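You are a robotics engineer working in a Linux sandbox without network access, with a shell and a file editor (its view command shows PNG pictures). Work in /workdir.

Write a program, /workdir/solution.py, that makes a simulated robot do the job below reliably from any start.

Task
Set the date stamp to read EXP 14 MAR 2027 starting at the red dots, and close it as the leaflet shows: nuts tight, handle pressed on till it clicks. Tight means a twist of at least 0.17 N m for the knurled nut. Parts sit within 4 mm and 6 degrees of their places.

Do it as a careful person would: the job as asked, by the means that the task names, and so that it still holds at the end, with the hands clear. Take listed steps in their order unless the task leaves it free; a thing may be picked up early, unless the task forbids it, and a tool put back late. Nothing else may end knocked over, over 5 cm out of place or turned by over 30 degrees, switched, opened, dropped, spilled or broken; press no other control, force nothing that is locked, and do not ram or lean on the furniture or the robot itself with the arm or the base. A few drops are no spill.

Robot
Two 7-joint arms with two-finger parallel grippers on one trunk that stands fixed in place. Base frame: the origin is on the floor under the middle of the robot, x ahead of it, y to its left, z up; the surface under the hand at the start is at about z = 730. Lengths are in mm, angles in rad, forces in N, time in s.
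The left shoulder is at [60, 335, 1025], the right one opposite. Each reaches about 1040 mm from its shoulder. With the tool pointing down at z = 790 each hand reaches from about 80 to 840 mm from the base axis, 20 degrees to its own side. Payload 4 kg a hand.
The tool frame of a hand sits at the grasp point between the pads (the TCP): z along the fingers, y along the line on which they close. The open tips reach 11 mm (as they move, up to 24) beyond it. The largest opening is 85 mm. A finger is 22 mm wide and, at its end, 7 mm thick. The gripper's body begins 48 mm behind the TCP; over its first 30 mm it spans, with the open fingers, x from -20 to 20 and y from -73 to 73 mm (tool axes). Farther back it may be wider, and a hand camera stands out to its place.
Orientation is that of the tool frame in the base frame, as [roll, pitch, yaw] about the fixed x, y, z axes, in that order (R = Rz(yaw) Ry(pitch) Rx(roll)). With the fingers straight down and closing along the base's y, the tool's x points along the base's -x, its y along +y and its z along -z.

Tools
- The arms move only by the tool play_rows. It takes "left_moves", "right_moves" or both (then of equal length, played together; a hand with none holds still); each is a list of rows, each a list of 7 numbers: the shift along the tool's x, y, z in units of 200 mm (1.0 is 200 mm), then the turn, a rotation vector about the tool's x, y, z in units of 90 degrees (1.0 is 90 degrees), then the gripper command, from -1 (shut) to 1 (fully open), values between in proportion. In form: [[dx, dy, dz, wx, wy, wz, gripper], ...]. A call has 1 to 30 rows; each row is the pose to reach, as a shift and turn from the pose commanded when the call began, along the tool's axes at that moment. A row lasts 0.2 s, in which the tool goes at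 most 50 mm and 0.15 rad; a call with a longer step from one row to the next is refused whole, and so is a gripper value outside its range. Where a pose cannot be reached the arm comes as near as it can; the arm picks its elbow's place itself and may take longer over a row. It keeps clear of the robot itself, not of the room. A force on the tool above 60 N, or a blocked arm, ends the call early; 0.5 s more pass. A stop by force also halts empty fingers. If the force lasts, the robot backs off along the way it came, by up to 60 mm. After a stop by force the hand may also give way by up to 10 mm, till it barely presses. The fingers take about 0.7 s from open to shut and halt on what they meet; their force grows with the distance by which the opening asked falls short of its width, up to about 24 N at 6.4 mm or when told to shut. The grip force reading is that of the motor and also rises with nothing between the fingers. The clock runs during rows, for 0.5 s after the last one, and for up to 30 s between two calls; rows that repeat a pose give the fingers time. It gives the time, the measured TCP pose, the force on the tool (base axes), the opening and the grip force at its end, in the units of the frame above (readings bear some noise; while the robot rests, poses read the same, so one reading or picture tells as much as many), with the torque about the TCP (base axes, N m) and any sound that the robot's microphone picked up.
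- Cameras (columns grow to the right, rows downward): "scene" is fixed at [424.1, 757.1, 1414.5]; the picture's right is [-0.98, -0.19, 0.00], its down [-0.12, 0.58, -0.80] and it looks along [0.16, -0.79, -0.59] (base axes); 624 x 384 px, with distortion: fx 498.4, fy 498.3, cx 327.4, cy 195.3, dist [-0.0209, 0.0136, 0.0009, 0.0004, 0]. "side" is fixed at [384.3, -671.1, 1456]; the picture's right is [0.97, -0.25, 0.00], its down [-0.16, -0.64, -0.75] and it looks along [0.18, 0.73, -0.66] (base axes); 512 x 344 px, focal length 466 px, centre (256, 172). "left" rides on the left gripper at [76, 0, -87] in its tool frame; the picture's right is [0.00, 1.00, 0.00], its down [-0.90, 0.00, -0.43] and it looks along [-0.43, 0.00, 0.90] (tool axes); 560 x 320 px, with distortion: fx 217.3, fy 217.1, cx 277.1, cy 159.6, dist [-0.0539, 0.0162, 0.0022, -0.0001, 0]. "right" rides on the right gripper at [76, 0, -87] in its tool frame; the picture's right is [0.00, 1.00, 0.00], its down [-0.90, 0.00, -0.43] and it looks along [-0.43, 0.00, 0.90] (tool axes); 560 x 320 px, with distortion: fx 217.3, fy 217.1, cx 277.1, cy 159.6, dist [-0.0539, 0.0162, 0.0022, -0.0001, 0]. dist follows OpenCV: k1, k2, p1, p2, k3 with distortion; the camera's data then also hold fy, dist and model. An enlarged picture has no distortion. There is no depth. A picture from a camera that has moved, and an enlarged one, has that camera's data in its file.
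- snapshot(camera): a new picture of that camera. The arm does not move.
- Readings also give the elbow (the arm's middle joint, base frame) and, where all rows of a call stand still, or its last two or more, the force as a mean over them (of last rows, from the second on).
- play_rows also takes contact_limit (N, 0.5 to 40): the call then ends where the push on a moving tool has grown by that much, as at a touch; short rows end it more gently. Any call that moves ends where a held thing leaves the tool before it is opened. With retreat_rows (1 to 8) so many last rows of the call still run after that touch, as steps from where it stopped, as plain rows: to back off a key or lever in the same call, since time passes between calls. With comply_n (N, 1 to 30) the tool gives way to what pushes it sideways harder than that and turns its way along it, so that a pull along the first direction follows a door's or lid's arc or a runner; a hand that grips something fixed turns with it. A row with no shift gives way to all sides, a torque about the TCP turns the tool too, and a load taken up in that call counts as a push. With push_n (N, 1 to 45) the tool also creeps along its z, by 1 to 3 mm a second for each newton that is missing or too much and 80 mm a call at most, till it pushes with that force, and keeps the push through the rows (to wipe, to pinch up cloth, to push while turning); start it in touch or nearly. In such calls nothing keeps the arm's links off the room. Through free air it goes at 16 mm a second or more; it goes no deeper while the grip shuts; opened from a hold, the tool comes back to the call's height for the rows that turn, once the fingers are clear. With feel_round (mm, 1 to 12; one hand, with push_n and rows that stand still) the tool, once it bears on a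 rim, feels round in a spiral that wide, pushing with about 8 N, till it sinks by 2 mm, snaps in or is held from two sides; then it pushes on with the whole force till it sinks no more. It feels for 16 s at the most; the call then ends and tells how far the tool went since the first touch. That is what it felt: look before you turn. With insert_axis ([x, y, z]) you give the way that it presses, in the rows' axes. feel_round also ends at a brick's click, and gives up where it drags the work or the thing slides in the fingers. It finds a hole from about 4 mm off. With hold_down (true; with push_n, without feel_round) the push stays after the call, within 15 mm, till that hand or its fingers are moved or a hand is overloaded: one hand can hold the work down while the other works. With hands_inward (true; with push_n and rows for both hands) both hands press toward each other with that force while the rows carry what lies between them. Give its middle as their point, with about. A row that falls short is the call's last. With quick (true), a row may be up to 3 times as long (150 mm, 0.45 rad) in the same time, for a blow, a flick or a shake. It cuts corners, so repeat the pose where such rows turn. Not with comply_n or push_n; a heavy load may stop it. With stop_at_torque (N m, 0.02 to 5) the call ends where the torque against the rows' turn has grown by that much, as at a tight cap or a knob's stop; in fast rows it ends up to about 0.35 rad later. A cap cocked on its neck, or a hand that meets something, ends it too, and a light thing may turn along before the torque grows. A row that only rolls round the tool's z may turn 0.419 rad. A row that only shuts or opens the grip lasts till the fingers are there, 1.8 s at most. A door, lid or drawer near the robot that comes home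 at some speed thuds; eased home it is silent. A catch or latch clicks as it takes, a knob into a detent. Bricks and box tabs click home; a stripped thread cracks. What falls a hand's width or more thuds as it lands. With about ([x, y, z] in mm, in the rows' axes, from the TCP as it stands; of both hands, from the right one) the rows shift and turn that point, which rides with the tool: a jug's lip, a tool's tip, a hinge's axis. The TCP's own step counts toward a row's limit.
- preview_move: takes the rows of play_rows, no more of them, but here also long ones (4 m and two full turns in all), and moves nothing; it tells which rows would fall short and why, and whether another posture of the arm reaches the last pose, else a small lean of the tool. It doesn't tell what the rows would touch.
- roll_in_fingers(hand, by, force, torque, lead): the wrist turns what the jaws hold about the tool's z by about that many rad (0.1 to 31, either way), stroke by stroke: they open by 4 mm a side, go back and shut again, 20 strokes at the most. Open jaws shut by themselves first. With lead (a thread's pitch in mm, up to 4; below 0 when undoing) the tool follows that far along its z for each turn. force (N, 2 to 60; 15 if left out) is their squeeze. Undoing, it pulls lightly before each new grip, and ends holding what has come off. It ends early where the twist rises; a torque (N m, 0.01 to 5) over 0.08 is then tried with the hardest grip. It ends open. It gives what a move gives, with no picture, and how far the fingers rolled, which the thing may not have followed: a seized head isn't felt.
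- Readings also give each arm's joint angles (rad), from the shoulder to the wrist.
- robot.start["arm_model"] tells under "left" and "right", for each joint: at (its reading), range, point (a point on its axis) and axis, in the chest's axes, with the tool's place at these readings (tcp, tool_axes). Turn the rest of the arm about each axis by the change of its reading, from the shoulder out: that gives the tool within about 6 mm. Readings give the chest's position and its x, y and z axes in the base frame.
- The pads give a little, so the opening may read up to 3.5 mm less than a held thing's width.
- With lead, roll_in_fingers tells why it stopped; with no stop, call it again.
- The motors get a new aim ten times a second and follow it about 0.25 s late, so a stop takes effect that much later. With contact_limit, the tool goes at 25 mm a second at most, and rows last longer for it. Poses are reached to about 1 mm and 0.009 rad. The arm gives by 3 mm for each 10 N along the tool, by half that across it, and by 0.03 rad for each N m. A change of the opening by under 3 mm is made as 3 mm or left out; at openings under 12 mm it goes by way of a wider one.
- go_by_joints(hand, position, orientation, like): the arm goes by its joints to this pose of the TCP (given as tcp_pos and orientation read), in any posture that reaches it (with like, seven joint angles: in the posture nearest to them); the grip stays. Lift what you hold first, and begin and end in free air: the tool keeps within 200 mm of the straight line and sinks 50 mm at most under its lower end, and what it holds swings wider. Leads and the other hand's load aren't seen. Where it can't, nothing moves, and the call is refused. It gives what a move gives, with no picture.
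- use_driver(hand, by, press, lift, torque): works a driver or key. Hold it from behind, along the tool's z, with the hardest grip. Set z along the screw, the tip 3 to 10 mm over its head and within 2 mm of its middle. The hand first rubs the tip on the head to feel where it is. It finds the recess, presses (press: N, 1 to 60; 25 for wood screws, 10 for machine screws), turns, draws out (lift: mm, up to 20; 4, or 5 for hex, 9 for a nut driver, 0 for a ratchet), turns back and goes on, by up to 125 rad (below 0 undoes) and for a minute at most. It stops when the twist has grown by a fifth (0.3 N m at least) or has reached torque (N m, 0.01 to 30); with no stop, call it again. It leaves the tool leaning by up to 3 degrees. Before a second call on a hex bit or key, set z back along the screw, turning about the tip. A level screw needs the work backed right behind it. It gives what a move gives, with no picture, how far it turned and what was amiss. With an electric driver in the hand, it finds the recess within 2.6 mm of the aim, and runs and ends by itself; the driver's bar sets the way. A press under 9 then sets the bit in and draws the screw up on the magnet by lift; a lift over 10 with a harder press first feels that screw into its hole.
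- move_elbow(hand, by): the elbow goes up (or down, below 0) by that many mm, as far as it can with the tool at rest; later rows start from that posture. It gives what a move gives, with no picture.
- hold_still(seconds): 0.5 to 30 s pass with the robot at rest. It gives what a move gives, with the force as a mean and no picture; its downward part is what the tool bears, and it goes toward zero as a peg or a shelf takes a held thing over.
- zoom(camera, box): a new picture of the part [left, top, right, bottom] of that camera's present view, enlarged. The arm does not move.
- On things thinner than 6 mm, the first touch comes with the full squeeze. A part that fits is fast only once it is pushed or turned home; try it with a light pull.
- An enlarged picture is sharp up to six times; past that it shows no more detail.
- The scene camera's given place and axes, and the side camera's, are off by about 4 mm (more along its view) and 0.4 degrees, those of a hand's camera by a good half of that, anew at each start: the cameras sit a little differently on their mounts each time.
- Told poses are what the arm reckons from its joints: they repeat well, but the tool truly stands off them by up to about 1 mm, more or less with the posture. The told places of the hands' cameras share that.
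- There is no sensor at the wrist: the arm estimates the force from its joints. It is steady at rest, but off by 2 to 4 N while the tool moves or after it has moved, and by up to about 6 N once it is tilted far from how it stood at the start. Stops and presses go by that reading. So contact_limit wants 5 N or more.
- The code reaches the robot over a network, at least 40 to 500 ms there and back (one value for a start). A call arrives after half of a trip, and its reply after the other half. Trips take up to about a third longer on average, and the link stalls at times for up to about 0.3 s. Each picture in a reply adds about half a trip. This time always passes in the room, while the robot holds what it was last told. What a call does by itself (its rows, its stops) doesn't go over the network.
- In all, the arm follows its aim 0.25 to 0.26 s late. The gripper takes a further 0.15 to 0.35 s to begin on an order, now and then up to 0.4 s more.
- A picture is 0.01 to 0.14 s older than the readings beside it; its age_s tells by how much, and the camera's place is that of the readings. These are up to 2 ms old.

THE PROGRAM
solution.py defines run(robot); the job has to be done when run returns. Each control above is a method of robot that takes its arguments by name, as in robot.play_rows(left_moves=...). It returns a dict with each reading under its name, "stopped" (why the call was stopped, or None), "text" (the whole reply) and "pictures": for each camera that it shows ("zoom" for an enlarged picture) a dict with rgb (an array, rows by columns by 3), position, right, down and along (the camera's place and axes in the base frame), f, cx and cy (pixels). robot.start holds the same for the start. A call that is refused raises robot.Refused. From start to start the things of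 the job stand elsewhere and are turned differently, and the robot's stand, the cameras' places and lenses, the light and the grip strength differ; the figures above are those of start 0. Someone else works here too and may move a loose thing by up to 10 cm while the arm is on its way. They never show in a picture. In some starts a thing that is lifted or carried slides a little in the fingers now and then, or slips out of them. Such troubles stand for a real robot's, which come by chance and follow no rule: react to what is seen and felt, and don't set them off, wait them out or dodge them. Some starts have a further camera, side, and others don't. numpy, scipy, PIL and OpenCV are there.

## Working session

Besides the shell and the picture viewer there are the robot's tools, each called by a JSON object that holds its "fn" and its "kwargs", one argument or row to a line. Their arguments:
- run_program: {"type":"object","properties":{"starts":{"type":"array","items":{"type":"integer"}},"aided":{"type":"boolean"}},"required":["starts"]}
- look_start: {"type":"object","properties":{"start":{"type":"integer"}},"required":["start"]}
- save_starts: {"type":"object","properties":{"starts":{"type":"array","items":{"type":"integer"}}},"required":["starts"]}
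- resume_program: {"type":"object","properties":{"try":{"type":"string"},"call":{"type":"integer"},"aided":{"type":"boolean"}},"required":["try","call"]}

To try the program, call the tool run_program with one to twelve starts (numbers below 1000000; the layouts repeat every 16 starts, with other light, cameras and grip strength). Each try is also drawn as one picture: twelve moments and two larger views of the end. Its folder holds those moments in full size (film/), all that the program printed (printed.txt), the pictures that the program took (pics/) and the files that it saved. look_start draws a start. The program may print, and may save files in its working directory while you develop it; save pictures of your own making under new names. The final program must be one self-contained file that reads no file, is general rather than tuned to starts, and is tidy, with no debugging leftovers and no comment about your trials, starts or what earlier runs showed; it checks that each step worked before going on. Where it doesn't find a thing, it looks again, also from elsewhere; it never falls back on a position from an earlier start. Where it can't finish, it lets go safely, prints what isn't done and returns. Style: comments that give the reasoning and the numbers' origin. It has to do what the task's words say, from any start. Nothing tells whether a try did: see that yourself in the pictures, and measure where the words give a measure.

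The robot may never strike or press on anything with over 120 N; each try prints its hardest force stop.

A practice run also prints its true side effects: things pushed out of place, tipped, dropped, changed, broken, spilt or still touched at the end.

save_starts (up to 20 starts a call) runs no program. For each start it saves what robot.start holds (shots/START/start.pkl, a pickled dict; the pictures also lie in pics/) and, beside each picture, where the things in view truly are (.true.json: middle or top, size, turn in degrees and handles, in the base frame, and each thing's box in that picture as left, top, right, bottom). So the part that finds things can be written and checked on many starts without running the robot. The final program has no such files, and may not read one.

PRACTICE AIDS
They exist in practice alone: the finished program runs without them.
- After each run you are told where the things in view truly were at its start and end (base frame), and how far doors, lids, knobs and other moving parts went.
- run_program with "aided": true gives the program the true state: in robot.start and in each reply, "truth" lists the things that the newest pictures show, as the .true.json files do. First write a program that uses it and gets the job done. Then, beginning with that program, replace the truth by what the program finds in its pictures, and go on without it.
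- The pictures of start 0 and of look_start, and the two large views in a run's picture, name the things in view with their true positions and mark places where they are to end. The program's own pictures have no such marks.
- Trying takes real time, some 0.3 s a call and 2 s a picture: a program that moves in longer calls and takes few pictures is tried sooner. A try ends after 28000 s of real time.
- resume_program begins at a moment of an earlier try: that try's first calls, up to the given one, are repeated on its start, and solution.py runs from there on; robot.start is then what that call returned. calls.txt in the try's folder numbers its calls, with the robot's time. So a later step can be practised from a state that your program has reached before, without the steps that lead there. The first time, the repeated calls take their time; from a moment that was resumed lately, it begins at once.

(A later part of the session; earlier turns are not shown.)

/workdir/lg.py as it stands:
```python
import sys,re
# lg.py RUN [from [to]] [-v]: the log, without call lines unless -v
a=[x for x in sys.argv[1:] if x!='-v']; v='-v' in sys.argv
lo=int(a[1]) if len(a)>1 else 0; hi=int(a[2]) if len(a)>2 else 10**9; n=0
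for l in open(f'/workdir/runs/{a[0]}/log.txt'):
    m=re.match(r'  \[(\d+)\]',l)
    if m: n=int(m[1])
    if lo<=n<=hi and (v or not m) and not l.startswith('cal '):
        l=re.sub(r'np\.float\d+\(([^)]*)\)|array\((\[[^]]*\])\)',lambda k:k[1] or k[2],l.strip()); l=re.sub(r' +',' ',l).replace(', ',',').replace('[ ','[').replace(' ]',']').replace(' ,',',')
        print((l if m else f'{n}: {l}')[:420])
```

{"fn": "run_program", "kwargs": {
  "starts": [16,17,18,19,21,22,24,25,26,27,28,29]
}}

```text
start 16: the program ran to its end; ended at 1600 s after 655 calls; force stops 0; side effects: none; picture: runs/019_start16/film.png
truly, at the start (base frame, mm): expiry type block middle [659.0, -268.0, 758.0], turned -38.0 degrees; figure one type block middle [650.0, -100.0, 758.0], turned -10.0 degrees; figure four type block middle [553.0, -260.0, 758.0], turned 112.0 degrees; march type block middle [508.0, -7.0, 758.0], turned -164.0 degrees; figure two type block middle [707.0, -149.0, 758.0], turned -24.0 degrees; figure zero type block middle [497.0, 248.0, 758.0], turned 35.0 degrees; figure two type block middle [631.0, 81.0, 758.0], turned 61.0 degrees; figure seven type block middle [750.0, 313.0, 758.0], turned -7.0 degrees; brass wedge middle [665.0, 285.0, 756.0], turned 176.0 degrees; clear back plate middle [772.0, 55.0, 755.0], turned 102.0 degrees; knurled nut middle [794.0, 320.0, 748.0], turned 83.0 degrees; knurled nut middle [797.0, 214.0, 748.0], turned -61.0 degrees; stamp handle middle [757.0, -116.0, 757.0], turned 86.0 degrees; figure five type block middle [565.0, 60.0, 758.0], turned -87.0 degrees; may type block middle [555.0, -140.0, 758.0], turned -95.0 degrees; figure three type block middle [645.0, -215.0, 758.0], turned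 -90.0 degrees
truly, at the end (base frame, mm): expiry type block middle [696.0, 88.0, 760.0], turned -90.0 degrees; figure one type block middle [696.0, 67.0, 760.0], turned -90.0 degrees; figure four type block middle [695.0, 53.0, 760.0], turned -90.0 degrees; march type block middle [695.0, 32.0, 760.0], turned -90.0 degrees; figure two type block middle [695.0, -18.0, 760.0], turned -90.0 degrees; figure zero type block middle [694.0, -3.0, 760.0], turned -90.0 degrees; figure two type block middle [694.0, 11.0, 760.0], turned -90.0 degrees; figure seven type block middle [695.0, -32.0, 760.0], turned -90.0 degrees; brass wedge middle [694.0, -47.0, 763.0], turned 90.0 degrees; clear back plate middle [696.0, 25.0, 790.0], turned 90.0 degrees; knurled nut middle [694.0, -70.0, 793.0], turned 7.0 degrees; knurled nut middle [696.0, 118.0, 794.0], turned 55.0 degrees; stamp handle middle [696.0, 25.0, 822.0], turned 136.0 degrees
Setback: the 4 left the fingers.
The stamp is set to EXP 14 MAR 2027 and closed.

start 17: the program ran to its end; ended at 791 s after 477 calls; force stops 0; side effects: none; picture: runs/019_start17/film.png
truly, at the start (base frame, mm): expiry type block middle [622.0, -56.0, 758.0], turned -158.0 degrees; figure one type block middle [623.0, 222.0, 758.0], turned 58.0 degrees; figure four type block middle [782.0, 224.0, 758.0], turned -84.0 degrees; march type block middle [571.0, 200.0, 758.0], turned -47.0 degrees; figure two type block middle [742.0, -30.0, 758.0], turned -9.0 degrees; figure zero type block middle [607.0, 23.0, 758.0], turned -148.0 degrees; figure two type block middle [613.0, 74.0, 758.0], turned 50.0 degrees; figure seven type block middle [559.0, 280.0, 758.0], turned 32.0 degrees; brass wedge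 middle [511.0, 125.0, 756.0], turned 118.0 degrees; clear back plate middle [790.0, 75.0, 755.0], turned -90.0 degrees; knurled nut middle [709.0, 316.0, 748.0], turned -179.0 degrees; knurled nut middle [745.0, 245.0, 748.0], turned -90.0 degrees; stamp handle middle [703.0, -163.0, 757.0], turned -149.0 degrees; may type block middle [555.0, -90.0, 758.0], turned -95.0 degrees; figure five type block middle [565.0, 110.0, 758.0], turned -87.0 degrees; figure three type block middle [645.0, -165.0, 758.0], turned -90.0 degrees
truly, at the end (base frame, mm): expiry type block middle [695.0, 138.0, 760.0], turned -90.0 degrees; figure one type block middle [695.0, 116.0, 760.0], turned -89.0 degrees; figure four type block middle [694.0, 101.0, 760.0], turned -90.0 degrees; march type block middle [695.0, 80.0, 760.0], turned -90.0 degrees; figure two type block middle [694.0, 31.0, 760.0], turned -90.0 degrees; figure zero type block middle [695.0, 45.0, 760.0], turned -90.0 degrees; figure two type block middle [695.0, 59.0, 760.0], turned -90.0 degrees; figure seven type block middle [695.0, 17.0, 760.0], turned -90.0 degrees; brass wedge middle [695.0, 3.0, 763.0], turned -90.0 degrees; clear back plate middle [695.0, 75.0, 790.0], turned -90.0 degrees; knurled nut middle [709.0, 316.0, 748.0], turned -179.0 degrees; knurled nut middle [745.0, 245.0, 748.0], turned -90.0 degrees; stamp handle middle [703.0, -163.0, 757.0], turned -149.0 degrees
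Setback: the plate does not sit in its place.
Stopped: no plate was found. Not done: the plate, the first nut, running it down, the second nut, running it down, tightening the nuts, the handle, pressing it home.

start 18: the program ran to its end; ended at 587 s after 304 calls; force stops 0; side effects: none; picture: runs/019_start18/film.png
truly, at the start (base frame, mm): expiry type block middle [513.0, -263.0, 758.0], turned -21.0 degrees; figure one type block middle [625.0, 120.0, 758.0], turned -44.0 degrees; figure four type block middle [607.0, -106.0, 758.0], turned 66.0 degrees; march type block middle [507.0, 66.0, 758.0], turned 164.0 degrees; figure two type block middle [629.0, 78.0, 758.0], turned -68.0 degrees; figure zero type block middle [508.0, -100.0, 758.0], turned -172.0 degrees; figure two type block middle [720.0, 337.0, 745.0], turned -90.0 degrees; figure seven type block middle [794.0, 208.0, 758.0], turned 53.0 degrees; brass wedge middle [496.0, -219.0, 756.0], turned -155.0 degrees; clear back plate middle [749.0, 11.0, 755.0], turned -86.0 degrees; knurled nut middle [807.0, 272.0, 748.0], turned 15.0 degrees; knurled nut middle [716.0, 197.0, 748.0], turned -115.0 degrees; stamp handle middle [714.0, -143.0, 757.0], turned 77.0 degrees; may type block middle [555.0, -140.0, 758.0], turned -95.0 degrees; figure three type block middle [645.0, -215.0, 758.0], turned -90.0 degrees; figure five type block middle [565.0, 60.0, 758.0], turned -87.0 degrees
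truly, at the end (base frame, mm): expiry type block middle [694.0, 89.0, 760.0], turned -90.0 degrees; figure one type block middle [695.0, 68.0, 760.0], turned -90.0 degrees; figure four type block middle [694.0, 53.0, 760.0], turned -90.0 degrees; march type block middle [507.0, 66.0, 758.0], turned 164.0 degrees; figure two type block middle [629.0, 78.0, 758.0], turned -68.0 degrees; figure zero type block middle [508.0, -100.0, 758.0], turned -172.0 degrees; figure two type block middle [720.0, 337.0, 745.0], turned -90.0 degrees; figure seven type block middle [794.0, 208.0, 758.0], turned 52.0 degrees; brass wedge middle [496.0, -219.0, 756.0], turned -155.0 degrees; clear back plate middle [749.0, 11.0, 755.0], turned -86.0 degrees; knurled nut middle [807.0, 272.0, 748.0], turned 15.0 degrees; knurled nut middle [716.0, 197.0, 748.0], turned -116.0 degrees; stamp handle middle [714.0, -143.0, 757.0], turned 77.0 degrees
Stopped: no MAR was found. Not done: the block MAR, the block 2, the block 0, the block 2, the block 7, the wedge, the plate, the first nut, running it down, the second nut, running it down, tightening the nuts, the handle, pressing it home.

start 19: the program ran to its end; ended at 1395 s after 556 calls; force stops 0; side effects: none; picture: runs/019_start19/film.png
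truly, at the start (base frame, mm): expiry type block middle [729.0, 51.0, 758.0], turned 104.0 degrees; figure one type block middle [282.0, -59.0, 758.0], turned 49.0 degrees; figure four type block middle [437.0, -98.0, 758.0], turned -46.0 degrees; march type block middle [327.0, -146.0, 758.0], turned -154.0 degrees; figure two type block middle [696.0, -10.0, 758.0], turned -46.0 degrees; figure zero type block middle [633.0, -17.0, 758.0], turned 145.0 degrees; figure two type block middle [437.0, 32.0, 758.0], turned 137.0 degrees; figure seven type block middle [608.0, -140.0, 758.0], turned -121.0 degrees; brass wedge middle [640.0, -82.0, 756.0], turned -54.0 degrees; clear back plate middle [598.0, 123.0, 755.0], turned 171.0 degrees; knurled nut middle [327.0, 168.0, 748.0], turned 86.0 degrees; knurled nut middle [397.0, 56.0, 748.0], turned 75.0 degrees; stamp handle middle [755.0, 144.0, 757.0], turned 87.0 degrees; leaflet middle [575.0, 284.0, 875.0], turned 0.0 degrees; figure five type block middle [540.0, -85.0, 758.0], turned 3.0 degrees; green work board middle [575.0, 120.0, 740.0], turned 0.0 degrees
truly, at the end (base frame, mm): expiry type block middle [512.0, 45.0, 760.0], turned 0.0 degrees; figure one type block middle [533.0, 45.0, 760.0], turned 0.0 degrees; figure four type block middle [547.0, 45.0, 760.0], turned 0.0 degrees; march type block middle [568.0, 45.0, 760.0], turned 0.0 degrees; figure two type block middle [590.0, 45.0, 760.0], turned 1.0 degrees; figure zero type block middle [604.0, 45.0, 760.0], turned 0.0 degrees; figure two type block middle [618.0, 45.0, 760.0], turned 0.0 degrees; figure seven type block middle [632.0, 45.0, 760.0], turned 0.0 degrees; brass wedge middle [647.0, 45.0, 763.0], turned 180.0 degrees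; clear back plate middle [576.0, 45.0, 790.0], turned 179.0 degrees; knurled nut middle [670.0, 45.0, 793.0], turned 29.0 degrees; knurled nut middle [482.0, 46.0, 794.0], turned -175.0 degrees; stamp handle middle [576.0, 45.0, 822.0], turned 55.0 degrees; leaflet middle [575.0, 284.0, 875.0], turned 0.0 degrees; door lever middle [-12.0, 572.0, 1021.0], turned to -0.0 degrees (shut 0.0, open 40.0)
truly, parts that move: door lever turns from 0 (shut) to 40 (open) degrees: -0 at the start, -0 to -0 on the way, -0 at the end
Setback: the wedge does not go into its place.
The stamp is set to EXP 14 MAR 2027 and closed.

start 21: the program ran to its end; ended at 463 s after 259 calls; force stops 0; side effects: none; picture: runs/019_start21/film.png
truly, at the start (base frame, mm): expiry type block middle [605.0, 16.0, 758.0], turned -95.0 degrees; figure one type block middle [717.0, 120.0, 758.0], turned 144.0 degrees; figure four type block middle [651.0, -42.0, 758.0], turned -161.0 degrees; march type block middle [608.0, 208.0, 758.0], turned 74.0 degrees; figure two type block middle [498.0, -310.0, 758.0], turned -131.0 degrees; figure zero type block middle [715.0, -179.0, 758.0], turned -107.0 degrees; figure two type block middle [628.0, 67.0, 758.0], turned 89.0 degrees; figure seven type block middle [512.0, -15.0, 758.0], turned 167.0 degrees; brass wedge middle [497.0, -266.0, 756.0], turned 54.0 degrees; clear back plate middle [790.0, -25.0, 755.0], turned -90.0 degrees; knurled nut middle [725.0, 274.0, 748.0], turned 64.0 degrees; knurled nut middle [736.0, 173.0, 748.0], turned 25.0 degrees; stamp handle middle [711.0, -239.0, 757.0], turned 56.0 degrees; figure five type block middle [565.0, 10.0, 758.0], turned -87.0 degrees; may type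 block middle [555.0, -190.0, 758.0], turned -95.0 degrees; figure three type block middle [645.0, -265.0, 758.0], turned -90.0 degrees
truly, at the end (base frame, mm): expiry type block middle [694.0, 39.0, 760.0], turned -90.0 degrees; figure one type block middle [694.0, 18.0, 760.0], turned -90.0 degrees; figure four type block middle [694.0, 4.0, 760.0], turned -90.0 degrees; march type block middle [694.0, -17.0, 760.0], turned -90.0 degrees; figure two type block middle [695.0, -68.0, 760.0], turned -90.0 degrees; figure zero type block middle [694.0, -52.0, 760.0], turned -90.0 degrees; figure two type block middle [694.0, -38.0, 760.0], turned -90.0 degrees; figure seven type block middle [512.0, -15.0, 758.0], turned 167.0 degrees; brass wedge middle [497.0, -266.0, 756.0], turned 54.0 degrees; clear back plate middle [790.0, -25.0, 755.0], turned -90.0 degrees; knurled nut middle [725.0, 274.0, 748.0], turned 64.0 degrees; knurled nut middle [736.0, 173.0, 748.0], turned 25.0 degrees; stamp handle middle [711.0, -239.0, 757.0], turned 56.0 degrees
Stopped: the 7's place is out of reach. Not done: the block 7, the wedge, the plate, the first nut, running it down, the second nut, running it down, tightening the nuts, the handle, pressing it home.

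start 22: the program ran to its end; ended at 1410 s after 531 calls; force stops 0; side effects: none; picture: runs/019_start22/film.png
truly, at the start (base frame, mm): expiry type block middle [641.0, -48.0, 758.0], turned -38.0 degrees; figure one type block middle [640.0, 173.0, 758.0], turned -131.0 degrees; figure four type block middle [650.0, 77.0, 758.0], turned -167.0 degrees; march type block middle [581.0, 46.0, 758.0], turned 112.0 degrees; figure two type block middle [654.0, -118.0, 758.0], turned -148.0 degrees; figure zero type block middle [628.0, 38.0, 758.0], turned 9.0 degrees; figure two type block middle [743.0, 205.0, 758.0], turned -81.0 degrees; figure seven type block middle [523.0, 255.0, 758.0], turned -156.0 degrees; brass wedge middle [640.0, -204.0, 756.0], turned -40.0 degrees; clear back plate middle [790.0, 75.0, 755.0], turned -90.0 degrees; knurled nut middle [754.0, 354.0, 748.0], turned -104.0 degrees; knurled nut middle [790.0, 306.0, 748.0], turned 74.0 degrees; stamp handle middle [706.0, -172.0, 757.0], turned -99.0 degrees; may type block middle [555.0, -90.0, 758.0], turned -95.0 degrees; figure three type block middle [645.0, -165.0, 758.0], turned -90.0 degrees; figure five type block middle [565.0, 110.0, 758.0], turned -87.0 degrees
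truly, at the end (base frame, mm): expiry type block middle [695.0, 138.0, 760.0], turned -90.0 degrees; figure one type block middle [696.0, 117.0, 760.0], turned -90.0 degrees; figure four type block middle [695.0, 103.0, 760.0], turned -90.0 degrees; march type block middle [695.0, 82.0, 760.0], turned -90.0 degrees; figure two type block middle [695.0, 33.0, 760.0], turned -91.0 degrees; figure zero type block middle [695.0, 47.0, 760.0], turned -90.0 degrees; figure two type block middle [695.0, 61.0, 760.0], turned -90.0 degrees; figure seven type block middle [694.0, 19.0, 760.0], turned -90.0 degrees; brass wedge middle [695.0, 3.0, 763.0], turned -90.0 degrees; clear back plate middle [695.0, 74.0, 790.0], turned -91.0 degrees; knurled nut middle [695.0, -20.0, 793.0], turned -168.0 degrees; knurled nut middle [696.0, 168.0, 794.0], turned -163.0 degrees; stamp handle middle [695.0, 74.0, 822.0], turned 151.0 degrees
The stamp is set to EXP 14 MAR 2027 and closed.

start 24: the program ran to its end; ended at 1914 s after 822 calls; force stops 0; side effects: none; picture: runs/019_start24/film.png
truly, at the start (base frame, mm): expiry type block middle [625.0, -116.0, 758.0], turned 45.0 degrees; figure one type block middle [503.0, 197.0, 758.0], turned 144.0 degrees; figure four type block middle [702.0, -368.0, 737.0], turned -123.0 degrees; march type block middle [792.0, 161.0, 758.0], turned 97.0 degrees; figure two type block middle [718.0, -305.0, 758.0], turned -119.0 degrees; figure zero type block middle [515.0, -165.0, 758.0], turned 154.0 degrees; figure two type block middle [498.0, 255.0, 758.0], turned -114.0 degrees; figure seven type block middle [580.0, 189.0, 758.0], turned 20.0 degrees; brass wedge middle [582.0, 69.0, 756.0],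 turned 156.0 degrees; clear back plate middle [790.0, -25.0, 755.0], turned -90.0 degrees; knurled nut middle [781.0, 260.0, 748.0], turned 176.0 degrees; knurled nut middle [727.0, 180.0, 748.0], turned -132.0 degrees; stamp handle middle [757.0, -255.0, 757.0], turned -28.0 degrees; may type block middle [555.0, -190.0, 758.0], turned -95.0 degrees; figure three type block middle [645.0, -265.0, 758.0], turned -90.0 degrees; figure five type block middle [565.0, 10.0, 758.0], turned -87.0 degrees
truly, at the end (base frame, mm): expiry type block middle [695.0, 38.0, 760.0], turned -90.0 degrees; figure one type block middle [695.0, 17.0, 760.0], turned -90.0 degrees; figure four type block middle [695.0, 3.0, 760.0], turned -90.0 degrees; march type block middle [695.0, -18.0, 760.0], turned -90.0 degrees; figure two type block middle [695.0, -39.0, 760.0], turned -90.0 degrees; figure zero type block middle [695.0, -53.0, 760.0], turned -91.0 degrees; figure two type block middle [695.0, -67.0, 760.0], turned -90.0 degrees; figure seven type block middle [694.0, -81.0, 760.0], turned -90.0 degrees; brass wedge middle [695.0, -96.0, 763.0], turned -90.0 degrees; clear back plate middle [695.0, -26.0, 790.0], turned -91.0 degrees; knurled nut middle [695.0, -120.0, 793.0], turned 94.0 degrees; knurled nut middle [696.0, 68.0, 794.0], turned -16.0 degrees; stamp handle middle [695.0, -26.0, 822.0], turned -161.0 degrees
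Setback: the plate has slid in the fingers.
Setback: the plate is not where it was.
Setback: the plate is not where it was.
Setback: the plate is not where it was.
The stamp is set to EXP 14 MAR 2027 and closed.

start 25: the program ran to its end; ended at 1006 s after 574 calls; force stops 0; side effects: none; picture: runs/019_start25/film.png
truly, at the start (base frame, mm): expiry type block middle [651.0, -209.0, 758.0], turned 25.0 degrees; figure one type block middle [574.0, 73.0, 758.0], turned -59.0 degrees; figure four type block middle [711.0, -189.0, 758.0], turned 6.0 degrees; march type block middle [633.0, 217.0, 758.0], turned -165.0 degrees; figure two type block middle [526.0, -201.0, 758.0], turned -42.0 degrees; figure zero type block middle [537.0, -7.0, 758.0], turned -63.0 degrees; figure two type block middle [707.0, 229.0, 758.0], turned 100.0 degrees; figure seven type block middle [585.0, 342.0, 758.0], turned 79.0 degrees; brass wedge middle [728.0, -126.0, 756.0], turned -178.0 degrees; clear back plate middle [774.0, 75.0, 755.0], turned -89.0 degrees; knurled nut middle [727.0, 361.0, 748.0], turned 153.0 degrees; knurled nut middle [718.0, 300.0, 748.0], turned -120.0 degrees; stamp handle middle [779.0, -140.0, 757.0], turned -132.0 degrees; may type block middle [555.0, -90.0, 758.0], turned -95.0 degrees; figure three type block middle [645.0, -165.0, 758.0], turned -90.0 degrees; figure five type block middle [565.0, 110.0, 758.0], turned -87.0 degrees
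truly, at the end (base frame, mm): expiry type block middle [695.0, 139.0, 760.0], turned -90.0 degrees; figure one type block middle [695.0, 118.0, 760.0], turned -90.0 degrees; figure four type block middle [696.0, 104.0, 760.0], turned -90.0 degrees; march type block middle [695.0, 83.0, 760.0], turned -90.0 degrees; figure two type block middle [695.0, 62.0, 760.0], turned -90.0 degrees; figure zero type block middle [696.0, 46.0, 760.0], turned -90.0 degrees; figure two type block middle [695.0, 32.0, 760.0], turned -90.0 degrees; figure seven type block middle [696.0, 17.0, 760.0], turned -90.0 degrees; brass wedge middle [728.0, -126.0, 756.0], turned -178.0 degrees; clear back plate middle [774.0, 75.0, 755.0], turned -89.0 degrees; knurled nut middle [727.0, 361.0, 748.0], turned 153.0 degrees; knurled nut middle [718.0, 300.0, 748.0], turned -120.0 degrees; stamp handle middle [779.0, -140.0, 757.0], turned -132.0 degrees
Setback: the MAR has moved.
Setback: the 2 left the fingers.
Stopped: no wedge was found. Not done: the wedge, the plate, the first nut, running it down, the second nut, running it down, tightening the nuts, the handle, pressing it home.

start 26: the program ran to its end; ended at 199 s after 105 calls; force stops 0; side effects: none; picture: runs/019_start26/film.png
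truly, at the start (base frame, mm): expiry type block middle [607.0, -300.0, 746.0], turned 66.0 degrees; figure one type block middle [635.0, 311.0, 758.0], turned 81.0 degrees; figure four type block middle [605.0, -164.0, 758.0], turned -162.0 degrees; march type block middle [597.0, 178.0, 758.0], turned 130.0 degrees; figure two type block middle [632.0, 37.0, 758.0], turned 111.0 degrees; figure zero type block middle [503.0, -111.0, 758.0], turned -144.0 degrees; figure two type block middle [634.0, 107.0, 758.0], turned 123.0 degrees; figure seven type block middle [752.0, 147.0, 758.0], turned 104.0 degrees; brass wedge middle [565.0, -87.0, 756.0], turned -82.0 degrees; clear back plate middle [799.0, 80.0, 755.0], turned 89.0 degrees; knurled nut middle [817.0, 270.0, 748.0], turned 147.0 degrees; knurled nut middle [713.0, 219.0, 748.0], turned -17.0 degrees; stamp handle middle [739.0, -137.0, 757.0], turned -156.0 degrees; may type block middle [555.0, -140.0, 758.0], turned -95.0 degrees; figure five type block middle [565.0, 60.0, 758.0], turned -87.0 degrees; figure three type block middle [645.0, -215.0, 758.0], turned -90.0 degrees
truly, at the end (base frame, mm): expiry type block middle [695.0, 89.0, 760.0], turned -90.0 degrees; figure one type block middle [635.0, 311.0, 758.0], turned 81.0 degrees; figure four type block middle [605.0, -164.0, 758.0], turned -162.0 degrees; march type block middle [597.0, 178.0, 758.0], turned 130.0 degrees; figure two type block middle [632.0, 37.0, 758.0], turned 111.0 degrees; figure zero type block middle [503.0, -111.0, 758.0], turned -144.0 degrees; figure two type block middle [634.0, 107.0, 758.0], turned 123.0 degrees; figure seven type block middle [752.0, 147.0, 758.0], turned 104.0 degrees; brass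 wedge middle [565.0, -87.0, 756.0], turned -82.0 degrees; clear back plate middle [799.0, 80.0, 755.0], turned 89.0 degrees; knurled nut middle [817.0, 270.0, 748.0], turned 147.0 degrees; knurled nut middle [713.0, 219.0, 748.0], turned -17.0 degrees; stamp handle middle [739.0, -137.0, 757.0], turned -156.0 degrees
Stopped: the 1's place is out of reach. Not done: the block 1, the block 4, the block MAR, the block 2, the block 0, the block 2, the block 7, the wedge, the plate, the first nut, running it down, the second nut, running it down, tightening the nuts, the handle, pressing it home.

start 27: the program ran to its end; ended at 785 s after 417 calls; force stops 0; side effects: none; picture: runs/019_start27/film.png
truly, at the start (base frame, mm): expiry type block middle [450.0, -133.0, 758.0], turned 115.0 degrees; figure one type block middle [344.0, 95.0, 758.0], turned 50.0 degrees; figure four type block middle [342.0, -126.0, 758.0], turned 77.0 degrees; march type block middle [501.0, -128.0, 758.0], turned -121.0 degrees; figure two type block middle [729.0, -133.0, 758.0], turned 39.0 degrees; figure zero type block middle [376.0, 8.0, 758.0], turned 136.0 degrees; figure two type block middle [479.0, 96.0, 758.0], turned 147.0 degrees; figure seven type block middle [597.0, -112.0, 758.0], turned 58.0 degrees; brass wedge middle [878.0, -80.0, 756.0], turned -84.0 degrees; clear back plate middle [575.0, 140.0, 755.0], turned 0.0 degrees; knurled nut middle [294.0, 131.0, 748.0], turned 105.0 degrees; knurled nut middle [417.0, 130.0, 748.0], turned -117.0 degrees; stamp handle middle [793.0, 113.0, 757.0], turned 161.0 degrees; leaflet middle [575.0, 284.0, 875.0], turned 0.0 degrees; green work board middle [575.0, 120.0, 740.0], turned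 0.0 degrees; stamp frame middle [575.0, 45.0, 772.0], turned 0.0 degrees
truly, at the end (base frame, mm): expiry type block middle [511.0, 46.0, 760.0], turned 0.0 degrees; figure one type block middle [532.0, 46.0, 760.0], turned 0.0 degrees; figure four type block middle [546.0, 46.0, 760.0], turned 0.0 degrees; march type block middle [567.0, 46.0, 760.0], turned 0.0 degrees; figure two type block middle [616.0, 46.0, 760.0], turned 0.0 degrees; figure zero type block middle [602.0, 45.0, 760.0], turned 0.0 degrees; figure two type block middle [588.0, 46.0, 760.0], turned 0.0 degrees; figure seven type block middle [630.0, 46.0, 760.0], turned 0.0 degrees; brass wedge middle [878.0, -80.0, 756.0], turned -84.0 degrees; clear back plate middle [575.0, 140.0, 755.0], turned 0.0 degrees; knurled nut middle [294.0, 131.0, 748.0], turned 105.0 degrees; knurled nut middle [417.0, 130.0, 748.0], turned -117.0 degrees; stamp handle middle [793.0, 113.0, 757.0], turned 161.0 degrees; leaflet middle [575.0, 284.0, 875.0], turned 0.0 degrees; door lever middle [-11.0, 572.0, 1021.0], turned to -0.0 degrees (shut 0.0, open 40.0)
truly, parts that move: door lever turns from 0 (shut) to 40 (open) degrees: -0 at the start, -0 to -0 on the way, -0 at the end
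Stopped: no wedge was found. Not done: the wedge, the plate, the first nut, running it down, the second nut, running it down, tightening the nuts, the handle, pressing it home.

start 28: the program ran to its end; ended at 498 s after 278 calls; force stops 0; side effects: none; picture: runs/019_start28/film.png
truly, at the start (base frame, mm): expiry type block middle [669.0, -75.0, 758.0], turned -38.0 degrees; figure one type block middle [347.0, -9.0, 758.0], turned 160.0 degrees; figure four type block middle [465.0, 12.0, 758.0], turned -79.0 degrees; march type block middle [651.0, -124.0, 758.0], turned -137.0 degrees; figure two type block middle [884.0, 68.0, 758.0], turned -46.0 degrees; figure zero type block middle [512.0, -175.0, 758.0], turned -35.0 degrees; figure two type block middle [445.0, 88.0, 758.0], turned -31.0 degrees; figure seven type block middle [373.0, -118.0, 758.0], turned 34.0 degrees; brass wedge middle [834.0, -100.0, 756.0], turned 155.0 degrees; clear back plate middle [625.0, 90.0, 755.0], turned 0.0 degrees; knurled nut middle [367.0, 120.0, 748.0], turned -59.0 degrees; knurled nut middle [394.0, 47.0, 748.0], turned -175.0 degrees; stamp handle middle [853.0, 24.0, 757.0], turned 159.0 degrees; figure five type block middle [590.0, -135.0, 758.0], turned 3.0 degrees; leaflet middle [625.0, 234.0, 875.0], turned 0.0 degrees; stamp frame middle [625.0, -5.0, 772.0], turned 0.0 degrees
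truly, at the end (base frame, mm): expiry type block middle [561.0, -5.0, 760.0], turned 0.0 degrees; figure one type block middle [582.0, -5.0, 760.0], turned 0.0 degrees; figure four type block middle [596.0, -5.0, 760.0], turned 0.0 degrees; march type block middle [617.0, -5.0, 760.0], turned 0.0 degrees; figure two type block middle [667.0, -5.0, 760.0], turned 1.0 degrees; figure zero type block middle [652.0, -5.0, 760.0], turned 0.0 degrees; figure two type block middle [638.0, -5.0, 760.0], turned 0.0 degrees; figure seven type block middle [373.0, -118.0, 758.0], turned 34.0 degrees; brass wedge middle [834.0, -100.0, 756.0], turned 155.0 degrees; clear back plate middle [625.0, 90.0, 755.0], turned 0.0 degrees; knurled nut middle [367.0, 120.0, 748.0], turned -59.0 degrees; knurled nut middle [394.0, 47.0, 748.0], turned -175.0 degrees; stamp handle middle [465.0, -106.0, 757.0], turned -116.0 degrees; door lever middle [39.0, 522.0, 1021.0], turned to -0.0 degrees (shut 0.0, open 40.0)
truly, parts that move: door lever turns from 0 (shut) to 40 (open) degrees: -0 at the start, -0 to -0 on the way, -0 at the end
Stopped: the 7's place is out of reach. Not done: the block 7, the wedge, the plate, the first nut, running it down, the second nut, running it down, tightening the nuts, the handle, pressing it home.

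start 29: the program ran to its end; ended at 192 s after 93 calls; force stops 0; side effects: none; picture: runs/019_start29/film.png
truly, at the start (base frame, mm): expiry type block middle [597.0, 27.0, 758.0], turned 9.0 degrees; figure one type block middle [724.0, 136.0, 758.0], turned -80.0 degrees; figure four type block middle [542.0, -133.0, 758.0], turned 76.0 degrees; march type block middle [707.0, 175.0, 758.0], turned 100.0 degrees; figure two type block middle [692.0, -259.0, 758.0], turned -99.0 degrees; figure zero type block middle [511.0, -222.0, 758.0], turned 174.0 degrees; figure two type block middle [567.0, -53.0, 758.0], turned 37.0 degrees; figure seven type block middle [632.0, -180.0, 758.0], turned -110.0 degrees; brass wedge middle [569.0, 119.0, 756.0], turned 168.0 degrees; clear back plate middle [799.0, -266.0, 755.0], turned -89.0 degrees; knurled nut middle [761.0, 177.0, 748.0], turned 133.0 degrees; knurled nut middle [788.0, 96.0, 748.0], turned 110.0 degrees; stamp handle middle [738.0, -299.0, 757.0], turned 156.0 degrees; may type block middle [555.0, -290.0, 758.0], turned -95.0 degrees; figure five type block middle [565.0, -90.0, 758.0], turned -87.0 degrees; figure three type block middle [645.0, -365.0, 758.0], turned -90.0 degrees
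truly, at the end (base frame, mm): expiry type block middle [696.0, -61.0, 760.0], turned -90.0 degrees; figure one type block middle [724.0, 136.0, 758.0], turned -80.0 degrees; figure four type block middle [542.0, -133.0, 758.0], turned 76.0 degrees; march type block middle [707.0, 175.0, 758.0], turned 100.0 degrees; figure two type block middle [692.0, -259.0, 758.0], turned -99.0 degrees; figure zero type block middle [511.0, -222.0, 758.0], turned 174.0 degrees; figure two type block middle [567.0, -53.0, 758.0], turned 37.0 degrees; figure seven type block middle [632.0, -180.0, 758.0], turned -110.0 degrees; brass wedge middle [569.0, 119.0, 756.0], turned 168.0 degrees; clear back plate middle [799.0, -266.0, 755.0], turned -89.0 degrees; knurled nut middle [761.0, 177.0, 748.0], turned 133.0 degrees; knurled nut middle [788.0, 96.0, 748.0], turned 110.0 degrees; stamp handle middle [738.0, -299.0, 757.0], turned 156.0 degrees
Stopped: the 1's place is out of reach. Not done: the block 1, the block 4, the block MAR, the block 2, the block 0, the block 2, the block 7, the wedge, the plate, the first nut, running it down, the second nut, running it down, tightening the nuts, the handle, pressing it home.
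```

```bash
cd /workdir
for s in 29 26; do echo "--- $s"; python3 lg.py 019_start$s | tail -12 | cut -c1-400; done; for s in 21 28; do echo "--- $s"; python3 lg.py 019_start$s | tail -11 | cut -c1-250; done
```

```text
--- 29
68: stock 3[645,-365,759]/0:0.94 2[691,-259,759]/0:0.94 0[510,-222,759]/0:0.99 4[541,-133,759]/0:0.93 5[564,-90,759]/0:0.94 7[631,-179,759]/0:0.96 2[566,-52,759]/0:0.95 EXP[596,28,759]/0:0.95 1[723,136,759]/0:0.93 handle[737,-299,758]/84:0.82 wedge[568,119,756]/0:0.54 nut[788,97,749]/0:0.72 nut[760,179,749]/0:0.81 plate[799,-265,747]/0:0.77
68: == done 0 at call 68
70: stock EXP[596,28,759]/0:0.99 wedge[567,120,756]/0:0.52
70: pick EXP right [596.4 27.7 758.7] [596.4 27.7 787.7] [-170. 0.] 38.0 [-0. 0. 29.] 1.0
73: seen ([0.83,-0.55,0.],-0.03,0.99)
76: seen ([-0.07,-0.35,0.],0.02,0.97)
82: held ([0.48,-0.77,0.],[0.,0.,0.],0.97)
83: local [0.26 -1.91 0.] 0.66
88: seat [0.09 0.39 0.7] [3.5 0. 0.]
89: slid [-0.31 -0. 0.5]
92: check ([-1.4,0.55,1.07],0.99)
92: == done 1 at call 92
--- 26
72: == done 0 at call 72
74: stock EXP[607,-300,747]/0:0.99
80: views ([607.6,-300.,745.3],0,0.98) ([607.6,-300.,745.3],0,0.98) ([607.6,-300.,745.3],0,0.98)
80: pick EXP right [607.6 -300. 745.3] [611.7 -290.8 775.5] [-114. 20.] 38.0 [10.1 0. 30.2] 0.98
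84: seen ([0.13,0.11,0.],0.06,0.99)
87: seen ([-0.01,0.12,0.],-0.08,0.99)
94: held ([0.6,-0.72,0.],[0.,0.,0.],0.98)
95: local [-0.94 -0.86 0.] 0.76
100: seat [0.15 0.29 -0.68] [3.5 0. 0.]
101: slid [0.05 -0.11 -0.38]
104: check ([-0.45,0.04,0.82],0.99)
104: == done 1 at call 104
--- 21
230: stock 2[497,-310,759]/0:0.99 wedge[498,-264,757]/0:0.49
235: views ([497.4,-309.9,759.2],0,0.98) ([497.4,-309.9,759.2],0,0.98) ([497.4,-309.9,759.2],0,0.98)
235: pick 2 right [497.4 -309.9 759.2] [493.8 -314. 788.2] [49. 0.] 38.0 [5.5 0. 29.] 0.58
238: seen ([-0.04,-0.06,0.],0.26,0.99)
241: seen ([0.22,-0.12,0.],-0.93,0.98)
248: held ([0.18,0.46,0.],[0.,0.,0.],0.97)
249: local [-1.16 -1.42 0.] 0.78
254: seat [-0.24 0.07 0.46] [3.5 0. 0.]
255: slid [0.46 0.89 0.66]
258: check ([-0.23,0.48,-0.13],0.99)
258: == done 7 at call 258
--- 28
248: held ([-0.23,-0.18,0.],[0.,0.,0.],0.99)
253: stock 7[373,-117,759]/0:0.99 2[425,-25,759]/0:0.99
253: pick 2 right [425.1 -24.8 759.4] [430.6 -24.9 788.4] [180. 0.] 38.0 [5.5 0. 29.] 0.58
258: seen ([-0.4,-0.45,0.],0.2,0.99)
261: seen ([-0.07,-0.07,0.],0.36,0.98)
267: held ([-0.54,0.26,0.],[0.,0.,0.],0.95)
268: local [1.24 -0.24 0.] 0.78
273: seat [0.34 0.28 0.3] [3.5 0. 0.]
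274: slid [-1.16 -0.12 0.4]
277: check ([-0.56,0.13,-0.65],0.99)
277: == done 7 at call 277
```

```bash
cd /workdir && for s in 18 25 27; do echo "--- $s"; python3 lg.py 019_start$s | grep -E "stock .* .* .* .* .* |MISS|== done [0-9]+ " | grep -v "== done [1-7] "| cut -c1-520; done
```

```text
--- 18
71: stock 4[608,-107,760]/0:0.93 3[645,-215,760]/0:0.92 0[509,-100,760]/0:0.99 EXP[513,-263,760]/0:0.93 MAY[556,-140,760]/0:0.93 7[795,207,760]/0:0.95 1[626,120,760]/0:0.94 2[630,78,760]/0:0.94 5[565,60,760]/0:0.95 handle[716,-144,759]/84:0.39 wedge[497,-219,757]/0:0.53 nut[717,197,750]/0:0.64 nut[807,272,750]/0:0.75 plate[749,11,748]/0:0.87
71: == done 0 at call 71
180: stock 7[794,209,760]/0:0.94 2[629,79,760]/0:0.91 0[508,-99,760]/0:0.99 5[565,60,760]/0:0.93 3[646,-214,760]/0:0.93 handle[717,-144,759]/84:0.52 wedge[496,-219,757]/0:0.36 nut[716,197,750]/0:0.71 nut[807,272,750]/0:0.56 tipped block[720,343,742]/90:0.22 plate[749,11,748]/0:0.79
211: stock 3[645,-215,760]/0:0.93 0[509,-100,760]/0:0.99 MAY[556,-141,760]/0:0.94 5[567,60,760]/0:0.93 2[630,77,760]/0:0.95 7[795,207,760]/0:0.95 handle[715,-144,759]/84:0.41 wedge[497,-219,757]/0:0.58 nut[716,197,750]/0:0.69 nut[808,272,750]/0:0.58 tipped block[721,345,742]/90:0.22 plate[750,11,748]/0:0.86
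238: stock 7[794,207,760]/0:0.93 5[566,60,760]/0:0.89 2[630,78,760]/0:0.91 0[509,-99,760]/0:0.99 3[645,-214,760]/0:0.93 handle[714,-143,759]/84:0.68 wedge[495,-221,757]/0:0.30 nut[716,197,750]/0:0.63 nut[807,272,750]/0:0.69 plate[749,12,748]/0:0.74
269: stock 3[645,-214,760]/0:0.92 0[509,-100,760]/0:0.99 MAY[556,-141,760]/0:0.93 7[795,207,760]/0:0.95 2[630,78,760]/0:0.94 5[566,60,760]/0:0.95 2[724,312,760]/0:0.89 handle[714,-143,759]/84:0.61 wedge[497,-219,757]/0:0.48 nut[716,197,750]/0:0.62 nut[807,271,750]/0:0.72 tipped block[723,332,742]/90:0.27 plate[749,11,748]/0:0.79
298: stock 2[631,79,760]/0:0.90 7[794,208,760]/0:0.93 5[565,60,760]/0:0.93 0[509,-99,760]/0:0.99 3[646,-215,760]/0:0.92 handle[714,-143,759]/84:0.68 nut[717,197,750]/0:0.61 nut[807,272,750]/0:0.68 tipped block[723,341,742]/90:0.35 plate[749,11,748]/0:0.78
--- 25
72: stock 4[711,-190,760]/0:0.97 3[645,-165,760]/0:0.96 EXP[651,-209,760]/0:0.97 0[537,-8,760]/0:0.99 2[526,-201,760]/0:0.97 MAY[555,-91,760]/0:0.98 1[574,72,760]/0:0.98 2[708,227,760]/0:0.97 MAR[634,215,760]/0:0.98 5[565,109,760]/0:0.98 7[586,341,760]/0:0.98 handle[780,-141,759]/84:0.80 nut[719,301,750]/0:0.61 nut[729,362,750]/0:0.72 plate[775,75,748]/0:0.85
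72: == done 0 at call 72
187: MISSED the MAR has moved
198: stock 2[707,230,760]/0:0.95 7[586,342,760]/0:0.92 5[566,113,760]/0:0.92 0[538,-5,760]/0:0.99 nut[728,362,750]/0:0.57 nut[719,301,750]/0:0.68
228: stock 7[586,343,760]/0:0.95 2[707,231,760]/0:0.94 5[566,112,760]/0:0.94 0[538,-5,760]/0:0.99 3[646,-163,760]/0:0.93 2[527,-199,760]/0:0.92 handle[780,-139,759]/84:0.80 nut[719,301,750]/0:0.72 nut[728,362,750]/0:0.74 plate[775,75,748]/0:0.80
260: stock 3[645,-166,760]/0:0.97 0[537,-9,760]/0:0.99 MAY[555,-91,760]/0:0.98 2[526,-201,760]/0:0.97 2[708,227,760]/0:0.97 MAR[584,208,760]/0:0.97 5[566,109,760]/0:0.97 7[586,340,760]/0:0.97 handle[779,-141,759]/84:0.80 nut[718,301,750]/0:0.62 nut[728,362,750]/0:0.72 plate[775,74,748]/0:0.86
294: MISSED the 2 left the fingers
371: stock 3[646,-164,760]/0:0.93 5[566,110,760]/0:0.92 2[708,229,760]/0:0.93 7[585,342,760]/0:0.95 handle[780,-139,759]/84:0.78 nut[719,301,750]/0:0.70 nut[728,362,750]/0:0.73 plate[775,76,748]/0:0.75
419: == done 8 at call 419
449: stock 3[646,-164,760]/0:0.92 5[566,110,760]/0:0.93 handle[780,-139,759]/84:0.77 nut[719,301,750]/0:0.70 nut[728,362,750]/0:0.75 plate[775,76,748]/0:0.75
479: stock 5[566,112,760]/0:0.93 3[646,-163,760]/0:0.93 handle[780,-139,759]/84:0.80 nut[719,301,750]/0:0.73 nut[728,362,750]/0:0.74 plate[775,75,748]/0:0.80
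511: stock 3[646,-165,760]/0:0.97 MAY[555,-91,760]/0:0.98 5[565,109,760]/0:0.97 handle[779,-141,759]/84:0.80 nut[719,301,750]/0:0.62 nut[729,362,750]/0:0.72 plate[775,74,748]/0:0.86
542: stock 5[566,112,760]/0:0.93 MAY[556,-88,760]/0:0.93 3[646,-163,760]/0:0.92 handle[780,-140,759]/84:0.76 nut[719,301,750]/0:0.49 nut[728,362,750]/0:0.64 plate[775,76,748]/0:0.86
573: stock 3[646,-166,760]/0:0.97 MAY[555,-91,760]/0:0.97 5[566,109,760]/0:0.97 handle[780,-141,759]/84:0.79 nut[719,300,750]/0:0.37 nut[728,362,750]/0:0.47 plate[775,75,748]/0:0.84
--- 27
70: stock 3[814,-5,759]/0:0.99 MAY[739,-95,759]/0:0.98 2[728,-132,759]/0:0.98 7[596,-111,759]/0:0.99 2[479,96,759]/0:0.99 5[540,-84,759]/0:0.99 0[376,8,759]/0:0.99 MAR[500,-128,759]/0:0.99 EXP[449,-133,759]/0:0.98 1[344,95,759]/0:0.99 4[341,-126,759]/0:0.99 handle[793,113,759]/84:0.79 nut[417,130,749]/0:0.67 nut[294,131,749]/0:0.52 nut[217,1,737]/0:0.99 plate[575,140,748]/0:0.74
70: == done 0 at call 70
274: == done 8 at call 274
304: stock 3[814,-5,759]/0:0.99 MAY[740,-94,759]/0:0.98 5[539,-84,759]/0:0.98 handle[793,113,759]/84:0.81 nut[417,130,749]/0:0.71 nut[294,132,749]/0:0.69 nut[236,146,737]/0:0.53 nut[238,89,737]/0:0.60 nut[237,-39,737]/0:0.65 nut[211,-19,737]/0:0.99 plate[575,140,748]/0:0.75
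330: stock 5[539,-85,759]/0:0.99 MAY[739,-95,759]/0:0.99 3[815,-5,759]/0:0.99 handle[793,113,759]/84:0.80 nut[212,3,737]/0:1.00 nut[294,131,749]/0:0.71 nut[213,-28,737]/0:0.95 nut[417,130,749]/0:0.72 nut[212,273,737]/0:0.96 nut[229,144,737]/0:0.48 plate[575,140,748]/0:0.80
360: stock 3[814,-4,759]/0:0.98 MAY[739,-95,759]/0:0.98 5[540,-85,759]/0:0.99 handle[793,113,759]/84:0.79 nut[417,130,749]/0:0.67 nut[294,131,749]/0:0.51 nut[216,2,737]/0:1.00 plate[575,140,748]/0:0.74
386: stock 5[539,-85,759]/0:0.99 3[813,-5,759]/0:0.98 MAY[739,-94,759]/0:0.98 handle[793,113,759]/84:0.71 nut[293,131,749]/0:0.46 nut[417,130,749]/0:0.81 plate[575,140,748]/0:0.79
416: stock 3[815,-5,759]/0:0.98 MAY[740,-95,759]/0:0.98 5[540,-84,759]/0:0.99 handle[793,113,759]/84:0.81 nut[417,130,749]/0:0.74 nut[294,131,749]/0:0.66 plate[575,140,748]/0:0.74
```

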